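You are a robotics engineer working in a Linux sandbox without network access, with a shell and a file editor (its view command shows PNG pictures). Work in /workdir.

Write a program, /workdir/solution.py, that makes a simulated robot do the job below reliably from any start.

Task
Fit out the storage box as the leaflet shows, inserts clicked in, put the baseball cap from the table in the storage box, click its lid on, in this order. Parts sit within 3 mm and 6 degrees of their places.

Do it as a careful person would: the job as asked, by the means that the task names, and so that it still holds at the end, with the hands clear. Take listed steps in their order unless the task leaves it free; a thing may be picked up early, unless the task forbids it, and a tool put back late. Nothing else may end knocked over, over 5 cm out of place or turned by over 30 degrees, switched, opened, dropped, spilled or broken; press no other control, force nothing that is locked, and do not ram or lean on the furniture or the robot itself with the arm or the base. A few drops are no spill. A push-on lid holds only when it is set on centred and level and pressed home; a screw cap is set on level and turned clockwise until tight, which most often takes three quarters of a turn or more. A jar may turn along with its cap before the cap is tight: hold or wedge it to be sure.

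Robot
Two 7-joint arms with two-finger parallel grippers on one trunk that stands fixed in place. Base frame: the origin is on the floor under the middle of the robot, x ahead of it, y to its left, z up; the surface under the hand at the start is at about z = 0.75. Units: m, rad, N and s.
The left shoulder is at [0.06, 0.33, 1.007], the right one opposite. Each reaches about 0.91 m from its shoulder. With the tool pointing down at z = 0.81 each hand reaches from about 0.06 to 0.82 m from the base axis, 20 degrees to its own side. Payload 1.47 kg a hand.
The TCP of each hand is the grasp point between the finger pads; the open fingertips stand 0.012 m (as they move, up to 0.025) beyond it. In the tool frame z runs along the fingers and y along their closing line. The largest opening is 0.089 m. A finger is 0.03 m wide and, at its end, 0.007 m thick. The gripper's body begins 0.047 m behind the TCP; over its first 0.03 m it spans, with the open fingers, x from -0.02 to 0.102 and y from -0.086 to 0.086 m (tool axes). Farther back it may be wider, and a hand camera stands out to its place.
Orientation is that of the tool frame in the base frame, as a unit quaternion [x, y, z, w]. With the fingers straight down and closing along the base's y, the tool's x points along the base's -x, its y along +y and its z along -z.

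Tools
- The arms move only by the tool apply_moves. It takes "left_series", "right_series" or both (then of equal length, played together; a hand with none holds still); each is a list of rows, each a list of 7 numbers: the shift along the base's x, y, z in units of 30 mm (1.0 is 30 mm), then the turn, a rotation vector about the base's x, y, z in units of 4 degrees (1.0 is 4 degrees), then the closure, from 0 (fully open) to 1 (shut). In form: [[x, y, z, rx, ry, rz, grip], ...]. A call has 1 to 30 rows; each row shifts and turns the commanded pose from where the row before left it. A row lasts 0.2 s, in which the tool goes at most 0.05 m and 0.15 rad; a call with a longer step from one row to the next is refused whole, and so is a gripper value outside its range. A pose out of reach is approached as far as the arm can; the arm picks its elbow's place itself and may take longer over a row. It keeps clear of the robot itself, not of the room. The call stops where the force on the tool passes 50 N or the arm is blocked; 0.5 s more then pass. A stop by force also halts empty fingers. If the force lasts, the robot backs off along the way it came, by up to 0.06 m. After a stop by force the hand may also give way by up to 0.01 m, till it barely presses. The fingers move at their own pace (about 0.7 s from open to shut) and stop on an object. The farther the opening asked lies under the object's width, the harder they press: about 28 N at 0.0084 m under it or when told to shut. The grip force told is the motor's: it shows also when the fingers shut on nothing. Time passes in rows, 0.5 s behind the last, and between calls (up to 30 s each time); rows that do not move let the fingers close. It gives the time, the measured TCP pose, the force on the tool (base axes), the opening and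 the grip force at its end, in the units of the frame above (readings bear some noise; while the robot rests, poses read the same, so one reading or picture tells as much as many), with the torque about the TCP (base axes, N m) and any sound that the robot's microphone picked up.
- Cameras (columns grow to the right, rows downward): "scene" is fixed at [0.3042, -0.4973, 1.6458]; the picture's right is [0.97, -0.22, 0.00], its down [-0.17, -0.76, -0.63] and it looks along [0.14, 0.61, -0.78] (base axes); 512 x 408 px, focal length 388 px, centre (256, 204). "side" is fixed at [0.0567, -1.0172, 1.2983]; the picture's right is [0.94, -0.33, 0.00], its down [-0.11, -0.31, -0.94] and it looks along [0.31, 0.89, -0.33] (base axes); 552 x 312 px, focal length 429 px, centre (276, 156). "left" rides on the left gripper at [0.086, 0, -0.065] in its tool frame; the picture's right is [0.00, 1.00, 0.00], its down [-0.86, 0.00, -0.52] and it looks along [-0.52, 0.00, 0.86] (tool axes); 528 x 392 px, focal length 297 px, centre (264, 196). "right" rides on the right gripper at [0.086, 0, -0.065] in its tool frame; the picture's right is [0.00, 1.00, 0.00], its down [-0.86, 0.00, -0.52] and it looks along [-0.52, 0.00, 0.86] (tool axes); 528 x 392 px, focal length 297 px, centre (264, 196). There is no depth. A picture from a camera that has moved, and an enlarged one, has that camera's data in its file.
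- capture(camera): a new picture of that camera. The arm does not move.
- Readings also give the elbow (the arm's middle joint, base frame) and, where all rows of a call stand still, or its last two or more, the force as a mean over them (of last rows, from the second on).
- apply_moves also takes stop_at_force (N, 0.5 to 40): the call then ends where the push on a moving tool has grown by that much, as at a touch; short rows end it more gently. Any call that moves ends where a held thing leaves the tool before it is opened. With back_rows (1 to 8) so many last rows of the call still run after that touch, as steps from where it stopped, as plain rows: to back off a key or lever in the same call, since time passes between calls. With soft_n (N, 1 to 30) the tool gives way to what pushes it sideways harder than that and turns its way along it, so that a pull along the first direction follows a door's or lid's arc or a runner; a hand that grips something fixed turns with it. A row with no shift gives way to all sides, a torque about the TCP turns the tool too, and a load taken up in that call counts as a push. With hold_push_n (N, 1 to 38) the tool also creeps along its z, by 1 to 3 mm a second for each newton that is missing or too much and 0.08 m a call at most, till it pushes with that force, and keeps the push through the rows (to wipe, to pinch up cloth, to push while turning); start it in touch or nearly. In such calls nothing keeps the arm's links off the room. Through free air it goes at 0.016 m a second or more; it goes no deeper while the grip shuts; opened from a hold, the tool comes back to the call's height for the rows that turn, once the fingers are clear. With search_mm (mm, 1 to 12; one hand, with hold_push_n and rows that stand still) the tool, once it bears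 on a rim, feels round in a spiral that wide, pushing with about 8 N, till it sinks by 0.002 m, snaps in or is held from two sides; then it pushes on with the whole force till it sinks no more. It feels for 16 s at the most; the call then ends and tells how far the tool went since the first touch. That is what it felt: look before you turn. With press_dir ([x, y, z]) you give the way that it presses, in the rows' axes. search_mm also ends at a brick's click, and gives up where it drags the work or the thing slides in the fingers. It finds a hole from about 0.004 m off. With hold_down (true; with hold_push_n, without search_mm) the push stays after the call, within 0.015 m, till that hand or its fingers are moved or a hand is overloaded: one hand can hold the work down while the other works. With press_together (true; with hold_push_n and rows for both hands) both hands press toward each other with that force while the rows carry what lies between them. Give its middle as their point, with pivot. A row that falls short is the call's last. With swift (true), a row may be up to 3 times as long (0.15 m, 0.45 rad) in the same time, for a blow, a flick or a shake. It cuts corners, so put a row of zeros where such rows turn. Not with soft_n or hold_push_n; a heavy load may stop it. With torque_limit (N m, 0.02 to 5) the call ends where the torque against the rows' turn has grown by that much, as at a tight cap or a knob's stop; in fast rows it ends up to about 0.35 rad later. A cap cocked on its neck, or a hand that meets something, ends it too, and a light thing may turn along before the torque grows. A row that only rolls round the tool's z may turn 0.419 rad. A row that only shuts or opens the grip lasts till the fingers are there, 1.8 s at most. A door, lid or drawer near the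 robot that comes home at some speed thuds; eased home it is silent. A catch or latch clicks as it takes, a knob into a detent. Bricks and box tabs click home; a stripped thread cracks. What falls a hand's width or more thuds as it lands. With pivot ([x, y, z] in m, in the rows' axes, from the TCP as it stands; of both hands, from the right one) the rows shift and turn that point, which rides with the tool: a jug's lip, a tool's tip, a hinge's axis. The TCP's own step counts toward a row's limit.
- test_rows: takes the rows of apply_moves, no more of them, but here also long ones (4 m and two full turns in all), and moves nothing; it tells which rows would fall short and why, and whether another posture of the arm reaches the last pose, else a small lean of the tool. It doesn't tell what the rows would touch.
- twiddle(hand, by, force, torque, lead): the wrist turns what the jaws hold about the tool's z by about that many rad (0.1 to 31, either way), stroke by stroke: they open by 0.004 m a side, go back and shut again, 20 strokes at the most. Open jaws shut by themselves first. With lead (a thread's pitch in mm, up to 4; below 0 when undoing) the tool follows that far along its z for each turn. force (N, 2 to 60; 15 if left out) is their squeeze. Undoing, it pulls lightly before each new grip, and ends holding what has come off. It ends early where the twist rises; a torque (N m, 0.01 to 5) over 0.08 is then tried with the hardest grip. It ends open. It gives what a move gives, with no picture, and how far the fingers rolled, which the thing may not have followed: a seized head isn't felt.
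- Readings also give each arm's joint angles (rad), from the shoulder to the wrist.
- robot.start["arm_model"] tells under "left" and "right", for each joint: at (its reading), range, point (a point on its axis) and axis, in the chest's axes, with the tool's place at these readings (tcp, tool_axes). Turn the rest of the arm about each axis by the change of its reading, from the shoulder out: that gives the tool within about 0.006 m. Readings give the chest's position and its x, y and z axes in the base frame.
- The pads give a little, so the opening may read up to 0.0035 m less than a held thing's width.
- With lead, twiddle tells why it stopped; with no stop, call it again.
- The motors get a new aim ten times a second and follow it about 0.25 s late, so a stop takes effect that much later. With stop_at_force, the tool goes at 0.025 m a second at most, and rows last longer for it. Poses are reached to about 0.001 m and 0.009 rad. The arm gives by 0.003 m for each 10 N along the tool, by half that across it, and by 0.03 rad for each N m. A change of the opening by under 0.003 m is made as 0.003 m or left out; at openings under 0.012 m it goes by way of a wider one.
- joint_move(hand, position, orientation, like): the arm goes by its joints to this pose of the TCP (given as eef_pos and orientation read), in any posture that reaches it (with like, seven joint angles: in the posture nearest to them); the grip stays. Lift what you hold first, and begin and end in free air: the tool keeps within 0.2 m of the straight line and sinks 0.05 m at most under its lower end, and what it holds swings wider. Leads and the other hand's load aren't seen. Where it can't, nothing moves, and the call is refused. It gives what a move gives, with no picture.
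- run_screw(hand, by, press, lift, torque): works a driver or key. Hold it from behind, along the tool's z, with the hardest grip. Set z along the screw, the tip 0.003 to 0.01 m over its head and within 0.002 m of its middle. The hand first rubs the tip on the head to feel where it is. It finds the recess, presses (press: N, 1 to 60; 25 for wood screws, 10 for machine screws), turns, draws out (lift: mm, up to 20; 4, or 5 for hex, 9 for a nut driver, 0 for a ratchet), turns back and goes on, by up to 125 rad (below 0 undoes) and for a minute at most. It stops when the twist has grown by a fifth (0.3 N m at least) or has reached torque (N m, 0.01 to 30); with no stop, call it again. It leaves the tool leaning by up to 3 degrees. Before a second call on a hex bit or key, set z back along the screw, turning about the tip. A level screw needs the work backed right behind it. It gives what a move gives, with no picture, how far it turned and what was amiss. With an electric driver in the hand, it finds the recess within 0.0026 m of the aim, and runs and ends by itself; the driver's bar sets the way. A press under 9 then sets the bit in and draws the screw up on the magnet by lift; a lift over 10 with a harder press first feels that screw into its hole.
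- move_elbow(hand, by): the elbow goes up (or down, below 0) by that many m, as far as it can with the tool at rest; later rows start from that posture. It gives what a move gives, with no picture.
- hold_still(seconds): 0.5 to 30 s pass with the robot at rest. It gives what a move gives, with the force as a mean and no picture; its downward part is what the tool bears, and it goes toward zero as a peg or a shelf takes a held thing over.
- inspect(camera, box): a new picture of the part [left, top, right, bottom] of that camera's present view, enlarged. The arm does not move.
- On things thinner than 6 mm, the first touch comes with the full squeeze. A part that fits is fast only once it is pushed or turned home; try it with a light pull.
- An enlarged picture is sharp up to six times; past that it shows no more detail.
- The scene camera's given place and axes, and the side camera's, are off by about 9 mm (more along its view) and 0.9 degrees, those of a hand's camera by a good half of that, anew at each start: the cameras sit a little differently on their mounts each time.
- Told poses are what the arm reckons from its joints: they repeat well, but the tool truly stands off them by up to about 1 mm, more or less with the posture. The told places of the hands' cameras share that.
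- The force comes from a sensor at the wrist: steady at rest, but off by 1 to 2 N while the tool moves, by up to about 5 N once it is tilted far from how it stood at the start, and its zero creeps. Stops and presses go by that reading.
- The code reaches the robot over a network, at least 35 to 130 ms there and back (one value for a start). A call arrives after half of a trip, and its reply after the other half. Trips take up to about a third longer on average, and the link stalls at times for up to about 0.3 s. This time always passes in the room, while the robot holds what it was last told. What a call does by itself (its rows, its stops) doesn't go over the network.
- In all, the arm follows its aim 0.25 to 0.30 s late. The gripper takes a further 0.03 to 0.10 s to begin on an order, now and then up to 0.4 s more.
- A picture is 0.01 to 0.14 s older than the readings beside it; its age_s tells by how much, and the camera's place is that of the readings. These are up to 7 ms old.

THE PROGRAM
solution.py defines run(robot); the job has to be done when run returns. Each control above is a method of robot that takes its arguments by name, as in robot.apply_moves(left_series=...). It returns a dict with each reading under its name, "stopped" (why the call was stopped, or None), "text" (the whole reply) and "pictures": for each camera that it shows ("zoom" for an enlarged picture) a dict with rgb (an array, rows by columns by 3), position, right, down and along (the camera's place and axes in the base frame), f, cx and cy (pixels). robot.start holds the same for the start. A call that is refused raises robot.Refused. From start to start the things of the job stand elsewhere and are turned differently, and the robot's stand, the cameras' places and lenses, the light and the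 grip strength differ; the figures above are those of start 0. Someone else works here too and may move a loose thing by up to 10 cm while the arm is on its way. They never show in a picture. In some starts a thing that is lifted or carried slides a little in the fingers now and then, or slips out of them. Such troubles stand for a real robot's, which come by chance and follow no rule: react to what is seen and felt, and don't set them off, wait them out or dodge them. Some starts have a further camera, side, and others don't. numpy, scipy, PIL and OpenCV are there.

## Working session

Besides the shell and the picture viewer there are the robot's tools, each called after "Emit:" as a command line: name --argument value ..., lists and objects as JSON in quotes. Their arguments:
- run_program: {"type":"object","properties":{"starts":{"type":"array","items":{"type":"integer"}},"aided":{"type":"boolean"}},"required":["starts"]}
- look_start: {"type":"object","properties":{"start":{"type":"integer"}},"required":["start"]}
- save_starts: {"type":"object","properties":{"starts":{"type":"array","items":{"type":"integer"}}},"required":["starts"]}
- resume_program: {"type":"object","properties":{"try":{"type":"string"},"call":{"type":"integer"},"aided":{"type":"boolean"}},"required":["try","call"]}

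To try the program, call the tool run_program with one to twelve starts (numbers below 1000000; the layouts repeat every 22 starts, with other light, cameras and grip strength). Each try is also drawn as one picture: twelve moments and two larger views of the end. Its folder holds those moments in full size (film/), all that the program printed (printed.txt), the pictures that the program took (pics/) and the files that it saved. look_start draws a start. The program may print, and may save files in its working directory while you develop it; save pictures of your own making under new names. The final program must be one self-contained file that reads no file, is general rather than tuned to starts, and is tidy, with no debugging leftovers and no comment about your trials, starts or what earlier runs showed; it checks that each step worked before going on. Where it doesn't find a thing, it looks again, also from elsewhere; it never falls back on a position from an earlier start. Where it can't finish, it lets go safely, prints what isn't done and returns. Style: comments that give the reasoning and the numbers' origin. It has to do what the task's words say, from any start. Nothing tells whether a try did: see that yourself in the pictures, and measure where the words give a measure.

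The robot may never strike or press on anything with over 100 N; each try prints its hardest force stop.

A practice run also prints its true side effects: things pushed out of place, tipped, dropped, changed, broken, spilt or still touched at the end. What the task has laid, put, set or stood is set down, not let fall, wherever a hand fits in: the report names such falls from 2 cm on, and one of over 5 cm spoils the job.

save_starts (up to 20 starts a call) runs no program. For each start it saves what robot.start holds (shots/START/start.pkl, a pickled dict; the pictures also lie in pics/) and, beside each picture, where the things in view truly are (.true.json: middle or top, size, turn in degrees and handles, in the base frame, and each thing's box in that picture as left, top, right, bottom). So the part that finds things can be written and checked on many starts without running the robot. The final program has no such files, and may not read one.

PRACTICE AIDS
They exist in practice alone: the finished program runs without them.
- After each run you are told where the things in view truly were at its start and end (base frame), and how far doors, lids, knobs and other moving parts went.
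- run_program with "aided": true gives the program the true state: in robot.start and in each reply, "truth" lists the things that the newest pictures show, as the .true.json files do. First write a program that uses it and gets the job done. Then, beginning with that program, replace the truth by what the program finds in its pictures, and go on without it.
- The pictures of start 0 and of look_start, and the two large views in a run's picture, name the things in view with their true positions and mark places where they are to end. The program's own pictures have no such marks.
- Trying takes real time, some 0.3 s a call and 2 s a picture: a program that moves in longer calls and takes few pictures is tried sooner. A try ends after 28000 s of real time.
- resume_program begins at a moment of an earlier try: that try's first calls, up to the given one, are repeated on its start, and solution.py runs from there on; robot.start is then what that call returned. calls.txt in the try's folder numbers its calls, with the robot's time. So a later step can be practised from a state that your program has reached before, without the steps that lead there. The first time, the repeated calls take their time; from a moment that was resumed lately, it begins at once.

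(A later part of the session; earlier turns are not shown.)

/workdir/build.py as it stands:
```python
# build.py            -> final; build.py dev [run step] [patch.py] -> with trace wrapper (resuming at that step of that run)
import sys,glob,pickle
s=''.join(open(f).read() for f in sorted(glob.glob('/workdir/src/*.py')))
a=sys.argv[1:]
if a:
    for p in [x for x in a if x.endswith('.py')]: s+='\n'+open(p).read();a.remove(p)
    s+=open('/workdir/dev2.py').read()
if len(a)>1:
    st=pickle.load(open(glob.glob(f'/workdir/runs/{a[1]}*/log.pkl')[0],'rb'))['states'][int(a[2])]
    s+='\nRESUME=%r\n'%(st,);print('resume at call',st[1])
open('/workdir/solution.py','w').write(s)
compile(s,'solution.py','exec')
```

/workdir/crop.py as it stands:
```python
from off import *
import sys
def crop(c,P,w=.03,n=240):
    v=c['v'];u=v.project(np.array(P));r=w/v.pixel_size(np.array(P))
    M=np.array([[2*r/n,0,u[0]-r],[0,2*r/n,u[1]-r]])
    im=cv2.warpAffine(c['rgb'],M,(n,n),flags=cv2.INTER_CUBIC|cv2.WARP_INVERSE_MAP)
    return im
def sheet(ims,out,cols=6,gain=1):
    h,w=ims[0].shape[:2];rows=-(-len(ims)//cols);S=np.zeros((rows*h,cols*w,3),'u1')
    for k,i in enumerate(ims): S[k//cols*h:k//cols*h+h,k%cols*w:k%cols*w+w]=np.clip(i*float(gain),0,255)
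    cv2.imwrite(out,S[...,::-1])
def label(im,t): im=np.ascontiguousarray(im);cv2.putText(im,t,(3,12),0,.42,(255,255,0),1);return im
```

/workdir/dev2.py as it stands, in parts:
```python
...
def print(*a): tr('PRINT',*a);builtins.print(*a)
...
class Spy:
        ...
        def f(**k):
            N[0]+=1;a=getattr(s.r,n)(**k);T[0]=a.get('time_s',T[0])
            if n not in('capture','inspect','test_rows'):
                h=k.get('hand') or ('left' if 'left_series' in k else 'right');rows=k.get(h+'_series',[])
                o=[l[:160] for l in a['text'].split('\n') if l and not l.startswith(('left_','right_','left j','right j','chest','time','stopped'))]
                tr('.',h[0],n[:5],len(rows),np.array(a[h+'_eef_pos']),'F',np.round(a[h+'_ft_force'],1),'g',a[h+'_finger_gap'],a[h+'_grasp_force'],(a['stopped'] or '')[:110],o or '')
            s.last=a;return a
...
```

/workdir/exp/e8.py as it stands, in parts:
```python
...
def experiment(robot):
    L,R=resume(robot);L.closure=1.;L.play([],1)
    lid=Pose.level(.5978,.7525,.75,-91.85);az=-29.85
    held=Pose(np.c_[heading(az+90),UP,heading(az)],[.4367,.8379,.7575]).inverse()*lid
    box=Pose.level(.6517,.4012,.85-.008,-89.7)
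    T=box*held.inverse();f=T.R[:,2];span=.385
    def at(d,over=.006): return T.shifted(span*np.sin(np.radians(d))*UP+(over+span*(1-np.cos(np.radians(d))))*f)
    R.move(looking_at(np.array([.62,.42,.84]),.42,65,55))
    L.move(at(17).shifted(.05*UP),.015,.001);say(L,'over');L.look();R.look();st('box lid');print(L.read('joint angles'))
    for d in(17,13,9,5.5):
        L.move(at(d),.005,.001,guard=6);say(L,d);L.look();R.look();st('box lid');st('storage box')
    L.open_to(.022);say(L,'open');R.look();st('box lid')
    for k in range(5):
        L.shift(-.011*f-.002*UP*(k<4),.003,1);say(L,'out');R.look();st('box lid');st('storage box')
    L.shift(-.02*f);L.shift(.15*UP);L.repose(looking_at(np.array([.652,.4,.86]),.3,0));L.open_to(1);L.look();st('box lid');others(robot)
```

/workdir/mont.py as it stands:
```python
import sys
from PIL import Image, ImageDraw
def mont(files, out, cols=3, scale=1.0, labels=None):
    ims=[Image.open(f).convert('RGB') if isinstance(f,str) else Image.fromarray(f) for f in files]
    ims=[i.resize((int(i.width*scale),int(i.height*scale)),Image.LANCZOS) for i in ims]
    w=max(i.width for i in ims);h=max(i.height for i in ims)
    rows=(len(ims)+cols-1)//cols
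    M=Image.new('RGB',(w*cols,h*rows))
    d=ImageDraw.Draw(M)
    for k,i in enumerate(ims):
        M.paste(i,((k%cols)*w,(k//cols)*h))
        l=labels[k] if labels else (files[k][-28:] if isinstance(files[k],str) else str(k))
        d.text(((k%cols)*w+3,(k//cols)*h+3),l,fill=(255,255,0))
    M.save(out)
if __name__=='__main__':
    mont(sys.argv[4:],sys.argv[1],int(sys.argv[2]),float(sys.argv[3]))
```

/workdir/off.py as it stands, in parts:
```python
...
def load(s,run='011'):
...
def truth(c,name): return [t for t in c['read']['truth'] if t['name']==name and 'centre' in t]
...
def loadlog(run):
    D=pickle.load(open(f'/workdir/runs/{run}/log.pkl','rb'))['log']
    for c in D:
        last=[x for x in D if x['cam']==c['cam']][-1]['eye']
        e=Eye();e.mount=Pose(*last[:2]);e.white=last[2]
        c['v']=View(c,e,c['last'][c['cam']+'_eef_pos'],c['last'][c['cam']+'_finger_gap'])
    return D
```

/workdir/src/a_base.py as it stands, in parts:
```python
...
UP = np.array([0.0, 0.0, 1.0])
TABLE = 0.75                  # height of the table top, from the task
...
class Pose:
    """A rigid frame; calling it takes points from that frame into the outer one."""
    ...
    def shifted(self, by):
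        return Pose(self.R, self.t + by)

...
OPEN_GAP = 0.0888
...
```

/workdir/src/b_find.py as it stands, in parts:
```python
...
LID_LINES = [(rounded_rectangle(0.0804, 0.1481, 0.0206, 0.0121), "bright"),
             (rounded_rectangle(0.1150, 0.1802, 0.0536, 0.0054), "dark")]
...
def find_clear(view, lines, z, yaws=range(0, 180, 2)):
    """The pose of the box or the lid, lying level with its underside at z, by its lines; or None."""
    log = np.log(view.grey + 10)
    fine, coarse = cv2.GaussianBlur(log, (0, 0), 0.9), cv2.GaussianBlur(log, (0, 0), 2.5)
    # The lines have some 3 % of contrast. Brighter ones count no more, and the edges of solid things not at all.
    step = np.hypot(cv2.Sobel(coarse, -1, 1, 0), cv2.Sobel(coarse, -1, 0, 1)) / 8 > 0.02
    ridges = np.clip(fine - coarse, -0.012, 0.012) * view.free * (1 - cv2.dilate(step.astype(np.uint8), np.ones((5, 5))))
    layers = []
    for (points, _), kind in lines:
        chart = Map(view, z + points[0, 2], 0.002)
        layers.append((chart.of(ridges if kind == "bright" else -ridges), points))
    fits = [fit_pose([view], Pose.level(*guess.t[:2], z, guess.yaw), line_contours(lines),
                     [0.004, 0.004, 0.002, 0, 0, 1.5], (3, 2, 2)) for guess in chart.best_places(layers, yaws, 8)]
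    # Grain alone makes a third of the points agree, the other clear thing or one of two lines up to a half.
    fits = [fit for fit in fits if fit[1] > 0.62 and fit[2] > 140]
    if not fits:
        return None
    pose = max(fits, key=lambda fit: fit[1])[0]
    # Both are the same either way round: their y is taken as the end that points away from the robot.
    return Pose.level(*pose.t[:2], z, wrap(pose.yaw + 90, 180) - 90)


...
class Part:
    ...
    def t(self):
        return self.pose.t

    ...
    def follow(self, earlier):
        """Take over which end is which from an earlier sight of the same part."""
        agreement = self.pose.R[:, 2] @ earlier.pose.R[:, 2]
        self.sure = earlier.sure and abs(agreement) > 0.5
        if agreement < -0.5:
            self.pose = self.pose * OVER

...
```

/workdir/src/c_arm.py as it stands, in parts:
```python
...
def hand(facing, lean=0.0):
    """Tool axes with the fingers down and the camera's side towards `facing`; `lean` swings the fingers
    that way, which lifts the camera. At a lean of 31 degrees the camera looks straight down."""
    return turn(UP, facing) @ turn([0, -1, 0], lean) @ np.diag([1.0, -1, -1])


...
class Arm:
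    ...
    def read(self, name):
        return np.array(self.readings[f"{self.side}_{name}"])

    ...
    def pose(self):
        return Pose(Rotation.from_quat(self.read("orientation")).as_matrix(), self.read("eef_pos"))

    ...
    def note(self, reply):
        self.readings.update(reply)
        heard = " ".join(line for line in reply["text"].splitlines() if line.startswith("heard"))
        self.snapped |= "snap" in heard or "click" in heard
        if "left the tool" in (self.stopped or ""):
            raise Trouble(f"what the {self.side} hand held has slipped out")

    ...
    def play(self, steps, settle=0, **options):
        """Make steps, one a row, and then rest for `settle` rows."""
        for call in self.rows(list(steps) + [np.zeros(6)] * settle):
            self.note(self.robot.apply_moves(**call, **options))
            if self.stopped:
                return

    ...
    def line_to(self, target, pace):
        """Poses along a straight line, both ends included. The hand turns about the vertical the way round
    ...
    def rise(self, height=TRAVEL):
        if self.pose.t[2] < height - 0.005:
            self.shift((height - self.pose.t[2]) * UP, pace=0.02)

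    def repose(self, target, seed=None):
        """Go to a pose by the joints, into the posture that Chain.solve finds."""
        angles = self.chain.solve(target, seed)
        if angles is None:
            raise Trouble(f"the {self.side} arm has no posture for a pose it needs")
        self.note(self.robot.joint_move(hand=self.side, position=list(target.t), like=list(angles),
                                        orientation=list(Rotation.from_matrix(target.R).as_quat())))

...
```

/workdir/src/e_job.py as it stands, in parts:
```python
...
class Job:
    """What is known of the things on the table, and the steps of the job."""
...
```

View /workdir/v/a.png

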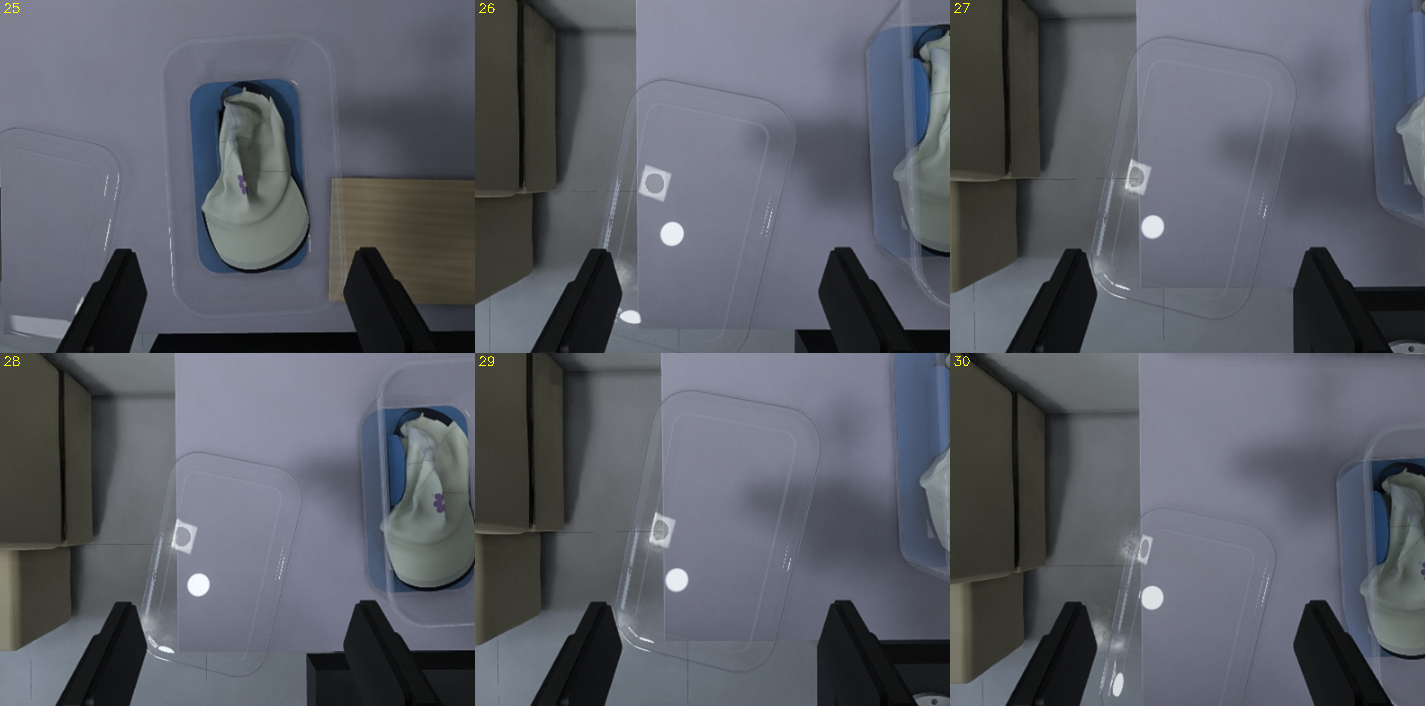

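```bash
cd /workdir; cat > t18.py <<'E'
from crop import *
import off
D=loadlog('028_start9')
src=open('src/b_find.py').read().replace("    # Grain alone makes","    print([(np.round(f[0].t,3).tolist(),round(f[0].yaw),round(f[1],2),f[2]) for f in sorted(fits,key=lambda f:-f[1])[:2]])\n    # Grain alone makes")
exec(src,off.__dict__)
for k in (21,23,26,27,28,29,30): print(k,D[k]['tag'][-30:],truth(D[k],'box lid')[:1] and truth(D[k],'box lid')[0]['centre'],end=' ');off.find_clear(D[k]['v'],LID_LINES,TABLE)
E
python3 t18.py
cat > exp/p2.py <<'E'
def _x(self):
    left=self.left;J=lambda t:print(t,left.pose.t,left.read('joint angles'),left.read('elbow'),[l[:150] for l in left.readings['text'].split('\n') if 'reach' in l or 'elbow' in l and not '_elbow' in l])
    left.closure=1-left.gap/OPEN_GAP
    J('stuck')
    left.note(self.robot.move_elbow(hand='left',by=-.02));J('elbow')
    left.play([],settle=2);J('rest')
    T=Pose(hand(0,25),(.4596,.3004,.79))
    for z in (.79,.85,.79,.96,.79):
        left.follow(left.line_to(Pose(T.R,(*T.t[:2],z)),.012));J(z)
    left.rise();left.repose(T.shifted(.17*UP));J('repose')
    left.note(self.robot.move_elbow(hand='left',by=-.02));J('elbow')
    for z in (.88,.83,.81,.79):
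        left.follow(left.line_to(Pose(T.R,(*T.t[:2],z)),.012));J(z)
    left.rise()
Job.steps=lambda self:[0]*5+[('x',partial(_x,self))]
TRIES=1
E
python3 build.py dev 025_start9 5 exp/p2.py
```

```text
21 ose_lid/lay_lid/search/look_at [0.405, 0.613, 0.758] [([0.404, 0.612, 0.75], 88, np.float64(0.84), 264), ([0.431, 0.611, 0.75], 88, np.float64(0.56), 180)]
23 ose_lid/lay_lid/search/look_at [0.406, 0.636, 0.758] [([0.406, 0.635, 0.75], 88, np.float64(0.83), 268), ([0.432, 0.634, 0.75], 88, np.float64(0.59), 189)]
26 ose_lid/lay_lid/search/look_at [0.348, 0.631, 0.757] [([0.349, 0.628, 0.746], 77, np.float64(0.66), 175), ([0.321, 0.634, 0.746], 77, np.float64(0.58), 129)]
27 ose_lid/lay_lid/search/look_at [0.348, 0.631, 0.757] [([0.351, 0.627, 0.747], 77, np.float64(0.61), 191), ([0.383, 0.62, 0.748], 77, np.float64(0.42), 135)]
28 ose_lid/lay_lid/search/look_at [0.348, 0.631, 0.757] [([0.349, 0.627, 0.745], 77, np.float64(0.73), 224), ([0.32, 0.634, 0.745], 77, np.float64(0.55), 162)]
29 ose_lid/lay_lid/search/look_at [0.348, 0.631, 0.757] [([0.351, 0.627, 0.747], 77, np.float64(0.62), 192), ([0.382, 0.62, 0.748], 77, np.float64(0.42), 135)]
30 ose_lid/lay_lid/search/look_at [0.348, 0.631, 0.757] [([0.348, 0.628, 0.75], 76, np.float64(0.69), 166), ([0.316, 0.635, 0.75], 77, np.float64(0.63), 138)]
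resume at call 195
```

Emit:
resume_program --try "028_start9" --call 204

```text
start 9: the program ran to its end; ended at 323 s after 15 calls; force stops 0; side effects: none; picture: runs/029_start9/film.png
truly, at the start (base frame, m): storage box middle [0.457, 0.298, 0.8], turned -90.0 degrees; crown support middle [0.4, 0.08, 0.779], turned 91.0 degrees; brim rest middle [0.294, -0.309, 0.768], turned -45.0 degrees; cedar ring middle [0.272, -0.2, 0.766], turned -92.0 degrees; drying capsule middle [0.408, -0.244, 0.768], turned 54.0 degrees; cedar ring middle [0.407, -0.331, 0.763], turned -1.0 degrees; drying capsule middle [0.349, -0.191, 0.768], turned 66.0 degrees; baseball cap middle [0.66, 0.045, 0.766], its own corners [[0.522, 0.125, 0.766], [0.525, -0.022, 0.757], [0.74, -0.03, 0.768], [0.734, 0.101, 0.756]], 73% lying open; storage box top [0.457, 0.298, 0.753], turned -90.0 degrees; box lid middle [0.405, 0.613, 0.758], turned -92.0 degrees; cap storage board middle [0.346, -0.077, 0.754], turned -92.0 degrees
truly, at the end (base frame, m): storage box middle [0.454, 0.299, 0.8], turned -90.0 degrees; crown support middle [0.456, 0.301, 0.774], turned -90.0 degrees; brim rest middle [0.358, 0.302, 0.765], turned -90.0 degrees; cedar ring middle [0.464, 0.301, 0.763], turned -10.0 degrees; drying capsule middle [0.408, -0.244, 0.768], turned 54.0 degrees; cedar ring middle [0.407, -0.331, 0.763], turned -1.0 degrees; drying capsule middle [0.349, -0.191, 0.768], turned 66.0 degrees; baseball cap middle [0.669, 0.043, 0.764], its own corners [[0.528, 0.117, 0.753], [0.538, -0.029, 0.752], [0.752, -0.03, 0.768], [0.74, 0.1, 0.755]], 73% lying open; storage box top [0.454, 0.299, 0.753], turned -90.0 degrees; box lid middle [0.405, 0.613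, 0.758], turned -92.0 degrees; cap brush middle [0.509, -0.628, 0.766], turned -62.0 degrees; lint roller roll middle [0.522, -0.807, 0.776], turned to 0.0 degrees (shut 0.0, open 360.0); lint roller middle [0.515, -0.858, 0.776], turned 82.0 degrees; sponge middle [0.69, -0.685, 0.766]; cap storage board middle [0.346, -0.077, 0.754], turned -92.0 degrees
truly, parts that move: lint roller roll turns from 0 (shut) to 360 (open) degrees: 0 at the start, 0 to 0 on the way, 0 at the end
stuck [0.4587 0.3013 0.8034] [-0.656 -0.003  0.703  2.836 -0.101 -0.117  0.14 ] [0.1119 0.3271 1.3   ] ["left hand out of reach, approached as far as the arm can: row 2 (row 2: the arm can't take that pose from this posture; short by 0.005 m and 0.0 rad)"]
elbow [0.4586 0.3013 0.8034] [-0.656 -0.003  0.703  2.836 -0.101 -0.115  0.14 ] [0.1119 0.3271 1.3   ] []
rest [0.4586 0.3013 0.8034] [-0.656 -0.003  0.703  2.836 -0.101 -0.115  0.14 ] [0.1119 0.3271 1.3   ] []
0.79 [0.4586 0.3011 0.8024] [-0.653  0.002  0.702  2.836 -0.087 -0.119  0.126] [0.113 0.328 1.3  ] ["left hand out of reach, approached as far as the arm can: row 1 (row 1: the arm can't take that pose from this posture; short by 0.005 m and 0.017 rad"]
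0.85 [0.4593 0.301  0.8501] [ 0.054 -0.195 -0.01   2.829 -0.204  0.075  0.243] [0.0549 0.331  1.3051] []
0.79 [0.4598 0.3001 0.7905] [-0.834  0.14   0.686  2.608 -1.689  0.017  1.513] [0.139  0.3681 1.2921] []
0.96 [0.4593 0.2999 0.9597] [ 0.168 -0.504 -0.086  2.698 -0.161  0.518  0.202] [-0.0338  0.351   1.2889] []
0.79 [0.4597 0.3003 0.7905] [-0.677  0.131  0.525  2.595 -1.744 -0.01   1.574] [0.141  0.3621 1.2919] []
repose [0.459 0.3   0.96 ] [ 0.073 -0.506  0.012  2.7   -0.059  0.513  0.129] [-0.0361  0.3369  1.2889] []
elbow [0.459  0.3    0.9599] [ 0.696 -0.6   -0.613  2.663 -0.658  0.632  0.565] [-0.021   0.4372  1.2731] []
0.88 [0.4601 0.3011 0.8806] [ 0.641 -0.354 -0.675  2.763 -0.752  0.286  0.635] [0.029 0.394 1.296] []
0.83 [0.4599 0.3006 0.8303] [ 0.559 -0.115 -0.644  2.772 -0.874  0.044  0.768] [0.0839 0.3521 1.3032] []
0.81 [0.4601 0.3007 0.8095] [ 0.487  0.005 -0.621  2.733 -1.112 -0.068  0.993] [0.1141 0.3358 1.3001] []
0.79 [0.4586 0.2998 0.7906] [ 0.379  0.134 -0.531  2.567 -1.798 -0.122  1.691] [0.148  0.3231 1.2909] []
The box is fitted out, the cap is in it and the lid is clicked on.
```

```bash
cd /workdir; python3 - <<'E'
import pickle,glob,numpy as np
np.set_printoptions(precision=2,suppress=True,linewidth=170)
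J=[]
for f in glob.glob('runs/*/log.pkl'):
    D=pickle.load(open(f,'rb'))
    for c in D['log']:
        for h in('left','right'):
            j=c.get('last',{}).get(h+'_joint angles')
            if j: J.append((j[3],h,f[5:16],tuple(j),tuple(c['last'][h+'_eef_pos'])))
for j in sorted(set(J),reverse=True)[:14]: print(j)
st=pickle.load(open('shots/9/start.pkl','rb'));m=st['arm_model']['left']
for k in m: print(k,np.array(m[k]).round(3).tolist())
E
grep -h -c 'from this posture' runs/02[45]*/trace.txt; grep -h -o 'out of reach, app.*' runs/02[45]*/trace.txt | cut -c50-150 | sort | uniq -c | sort -rn | head
```

```text
(3.161, 'right', '011_start14', (0.326, -1.368, -0.663, 3.161, -1.033, 1.18, 1.164), (0.2875, -0.4071, 0.8749))
(3.159, 'right', '011_start9/', (0.956, -2.016, -1.03, 3.159, -1.307, 1.702, 0.7), (0.2967, -0.2986, 0.8832))
(3.149, 'right', '011_start6/', (0.068, -1.124, 0.246, 3.149, -0.136, 0.916, 1.117), (0.2883, -0.3392, 0.8804))
(3.105, 'right', '011_start9/', (1.545, -1.611, -0.805, 3.105, -1.164, 1.578, 1.398), (0.2548, -0.2056, 0.8813))
(3.072, 'right', '011_start9/', (0.096, -0.667, -0.091, 3.072, -0.284, 0.304, 0.316), (0.3796, -0.3152, 0.8758))
(3.068, 'left', '009_start11', (-0.59, -0.284, 0.656, 3.068, -0.136, -0.599, 0.279), (0.4583, 0.3021, 0.9022))
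(3.056, 'right', '011_start10', (0.07, -0.976, 0.065, 3.056, -0.005, 0.888, 0.358), (0.3, -0.3118, 0.885))
(3.018, 'right', '011_start3/', (0.382, -0.661, -0.393, 3.018, -0.243, 0.353, -0.171), (0.3835, -0.2814, 0.8813))
(2.979, 'right', '024_start1/', (0.316, -0.759, -0.759, 2.979, -0.915, 0.356, 0.389), (0.4005, -0.3845, 0.9005))
(2.979, 'right', '011_start6/', (-0.211, -0.71, -0.017, 2.979, -0.281, 0.649, 0.778), (0.3399, -0.4178, 0.8815))
(2.941, 'right', '011_start1/', (0.236, -0.646, -0.45, 2.941, 0.11, 0.552, -1.025), (0.3749, -0.3301, 0.8812))
(2.936, 'right', '011_start6/', (-0.133, -0.728, 0.091, 2.936, -0.133, 0.808, 1.004), (0.3302, -0.3717, 0.8856))
(2.922, 'right', '011_start4/', (0.178, -0.665, -0.094, 2.922, -0.164, 0.696, 0.367), (0.3559, -0.3083, 0.8852))
(2.901, 'right', '024_start1/', (0.616, -0.642, -0.686, 2.901, -1.115, 0.394, 0.906), (0.4212, -0.2968, 0.9004))
at [1.127, -0.463, -0.836, 2.125, -0.345, 1.354, -2.718]
range [[-3.054, 3.054], [-2.025, 2.059], [-3.054, 3.054], [-0.052, 3.159], [-3.054, 3.054], [-1.658, 3.107], [-3.054, 3.054]]
point [[0.06, 0.33, 0.0], [0.06, 0.33, 0.0], [0.004, 0.448, 0.262], [0.053, 0.436, 0.278], [0.382, 0.316, 0.275], [0.382, 0.316, 0.275], [0.452, 0.285, 0.178]]
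axis [[0.0, 0.0, -1.0], [0.903, 0.429, 0.0], [0.192, -0.403, -0.895], [0.321, 0.887, -0.331], [-0.89, 0.402, 0.216], [0.412, 0.911, -0.001], [0.001, 0.0, 1.0]]
0
0
0
0
0
      4 ow 1 (row 1: joint 1, 6 at its end (1 is at the shoulder); short by 0.026 m and 0.035 rad)']
      3 ow 1 (row 1: joint 1, 6 at its end (1 is at the shoulder); short by 0.025 m and 0.035 rad)']
      2 ow 11 (row 11: joint 1, 6 at its end (1 is at the shoulder); short by 0.029 m and 0.035 rad)']
      2 ow 1 (row 1: joint 1, 6 at its end (1 is at the shoulder); short by 0.027 m and 0.035 rad)']
      1 ow 12 (row 12: joint 5 at its end (1 is at the shoulder); short by 0.003 m and 0.0 rad)']
      1 ow 11 (row 11: joint 1, 6 at its end (1 is at the shoulder); short by 0.03 m and 0.035 rad)']
      1 ow 1 (row 1: joint 5, 7 at its end (1 is at the shoulder); short by 0.025 m and 0.017 rad)']Traceback (most recent call last):
  File "<stdin>", line 12, in <module>
numpy._core._exceptions._UFuncOutputCastingError: Cannot cast ufunc 'multiply' output from dtype('float64') to dtype('bool') with casting rule 'same_kind'
```

```bash
cd /workdir; cat > exp/p2.py <<'E'
def _x(self):
    left=self.left;J=lambda t:print(t,left.pose.t,left.read('joint angles'),[l[50:130] for l in left.readings['text'].split('\n') if 'reach' in l],left.readings['time_s'])
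    left.closure=1-left.gap/OPEN_GAP
    def untwist():
        j=left.read('joint angles');like=[j[0]+j[2],j[1],0,j[3],0,j[5],j[6]+j[4]];P=left.pose
        left.note(self.robot.joint_move(hand='left',position=list(P.t),like=like,orientation=list(Rotation.from_matrix(P.R).as_quat())));J('untw')
    untwist()
    T=Pose(hand(0,25),(.4596,.3004,.79))
    rng=np.random.default_rng(1)
    for z in (.79,.808,.81,.809,.80,.79,.812,.811,.805,.80,.79,.81,.81,.80,.79):
        left.follow(left.line_to(Pose(T.R,(*T.t[:2]+rng.normal(size=2)*.001,z)),.002));J(z)
        if 'posture' in left.readings['text']: untwist()
    left.rise();J('up')
Job.steps=lambda self:[0]*5+[('x',partial(_x,self))]
TRIES=1
E
python3 build.py dev 025_start9 5 exp/p2.py
```

```text
resume at call 195
```

Emit:
resume_program --try "028_start9" --call 204

```text
start 9: the program ran to its end; ended at 328 s after 17 calls; force stops 0; side effects: none; picture: runs/030_start9/film.png
truly, at the start (base frame, m): storage box middle [0.457, 0.298, 0.8], turned -90.0 degrees; crown support middle [0.4, 0.08, 0.779], turned 91.0 degrees; brim rest middle [0.294, -0.309, 0.768], turned -45.0 degrees; cedar ring middle [0.272, -0.2, 0.766], turned -92.0 degrees; drying capsule middle [0.408, -0.244, 0.768], turned 54.0 degrees; cedar ring middle [0.407, -0.331, 0.763], turned -1.0 degrees; drying capsule middle [0.349, -0.191, 0.768], turned 66.0 degrees; baseball cap middle [0.66, 0.045, 0.766], its own corners [[0.522, 0.125, 0.766], [0.525, -0.022, 0.757], [0.74, -0.03, 0.768], [0.734, 0.101, 0.756]], 73% lying open; storage box top [0.457, 0.298, 0.753], turned -90.0 degrees; box lid middle [0.405, 0.613, 0.758], turned -92.0 degrees; cap storage board middle [0.346, -0.077, 0.754],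 turned -92.0 degrees
truly, at the end (base frame, m): storage box middle [0.454, 0.299, 0.8], turned -90.0 degrees; crown support middle [0.456, 0.301, 0.774], turned -90.0 degrees; brim rest middle [0.358, 0.302, 0.765], turned -90.0 degrees; cedar ring middle [0.464, 0.301, 0.763], turned -10.0 degrees; drying capsule middle [0.408, -0.244, 0.768], turned 54.0 degrees; cedar ring middle [0.407, -0.331, 0.763], turned -1.0 degrees; drying capsule middle [0.349, -0.191, 0.768], turned 66.0 degrees; baseball cap middle [0.669, 0.043, 0.764], its own corners [[0.528, 0.117, 0.753], [0.538, -0.029, 0.752], [0.752, -0.03, 0.768], [0.74, 0.1, 0.755]], 73% lying open; storage box top [0.454, 0.299, 0.753], turned -90.0 degrees; box lid middle [0.405, 0.613, 0.758], turned -92.0 degrees; cap brush middle [0.509, -0.628, 0.766], turned -62.0 degrees; lint roller roll middle [0.522, -0.807, 0.776], turned to 0.0 degrees (shut 0.0, open 360.0); lint roller middle [0.515, -0.858, 0.776], turned 82.0 degrees; sponge middle [0.69, -0.685, 0.766]; cap storage board middle [0.346, -0.077, 0.754], turned -92.0 degrees; cap storage leaflet middle [0.878, 0.434, 0.883], turned -93.0 degrees
truly, parts that move: lint roller roll turns from 0 (shut) to 360 (open) degrees: 0 at the start, 0 to 0 on the way, 0 at the end
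untw [0.4586 0.3013 0.8034] [-0.656 -0.003  0.703  2.836 -0.101 -0.115  0.14 ] [] 295.3
0.79 [0.4599 0.3007 0.7898] [-0.058  0.084  0.297  2.801  0.613 -0.202 -0.4  ] [] 297.5
0.808 [0.4601 0.2995 0.8079] [ 1.335  0.077 -0.993  2.714  1.216 -0.096 -0.878] [] 300.3
0.81 [0.46   0.3014 0.8095] [ 1.532  0.073 -1.211  2.728  1.143 -0.075 -0.827] [] 301.9
0.809 [0.4592 0.301  0.8094] [ 1.557  0.079 -1.229  2.73   1.148 -0.077 -0.819] [] 303.1
0.8 [0.4598 0.2997 0.8002] [ 1.056  0.105 -0.707  2.674  1.363 -0.087 -1.012] [] 304.9
0.79 [0.4602 0.3013 0.7893] [ 1.018  0.183 -0.675  2.581  1.77  -0.044 -1.403] [] 306.9
0.812 [0.4586 0.3002 0.812 ] [ 1.778  0.103 -1.457  2.737  1.11  -0.045 -0.773] [] 310.1
0.811 [0.4594 0.3013 0.8121] [ 1.768  0.099 -1.45   2.737  1.105 -0.045 -0.775] [] 311.1
0.805 [0.4597 0.2998 0.8047] [ 1.194  0.047 -0.901  2.773  0.859 -0.119 -0.572] [] 312.7
0.8 [0.4582 0.3002 0.7991] [ 0.84   0.038 -0.62   2.822  0.492 -0.155 -0.276] [] 314.1
0.79 [0.4597 0.3003 0.7904] [ 0.581  0.073 -0.443  2.836  0.157 -0.195 -0.016] [] 315.9
0.81 [0.4613 0.3011 0.8099] [ 1.569  0.082 -1.251  2.73   1.105 -0.066 -0.782] [] 318.6
0.81 [0.4567 0.2982 0.8101] [ 1.737  0.098 -1.4    2.737  1.141 -0.056 -0.796] [] 320.1
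0.8 [0.4593 0.3001 0.8002] [ 0.951  0.042 -0.716  2.81   0.559 -0.143 -0.328] [] 322.0
0.79 [0.4606 0.301  0.7899] [ 0.586  0.077 -0.452  2.831  0.148 -0.192 -0.009] [] 324.0
up [0.4603 0.301  0.9605] [ 1.014 -0.77  -0.873  2.623 -0.949  0.813  0.771] [] 327.6
The box is fitted out, the cap is in it and the lid is clicked on.
```

```bash
cd /workdir && ls && wc -l src/*.py
```

```text
ba.npy
ba.py
build.py
col.py
crop.py
dev.py
dev2.py
exp
fing.npy
fing.py
kin.py
lay.py
lib0.py
mont.py
off.py
peg.py
pics
pr.py
runs
shots
solution.py
src
src_v1
start0
t1.py
t10.py
t11.py
t12.py
t13.py
t14.py
t15.py
t16.py
t17.py
t18.py
t2.py
t3.py
t4.py
t5.py
t6.py
t7.py
t8.py
t9.py
tv.sh
v
vis0.py
  409 src/a_base.py
  309 src/b_find.py
  257 src/c_arm.py
  278 src/d_plan.py
  566 src/e_job.py
 1819 total
```

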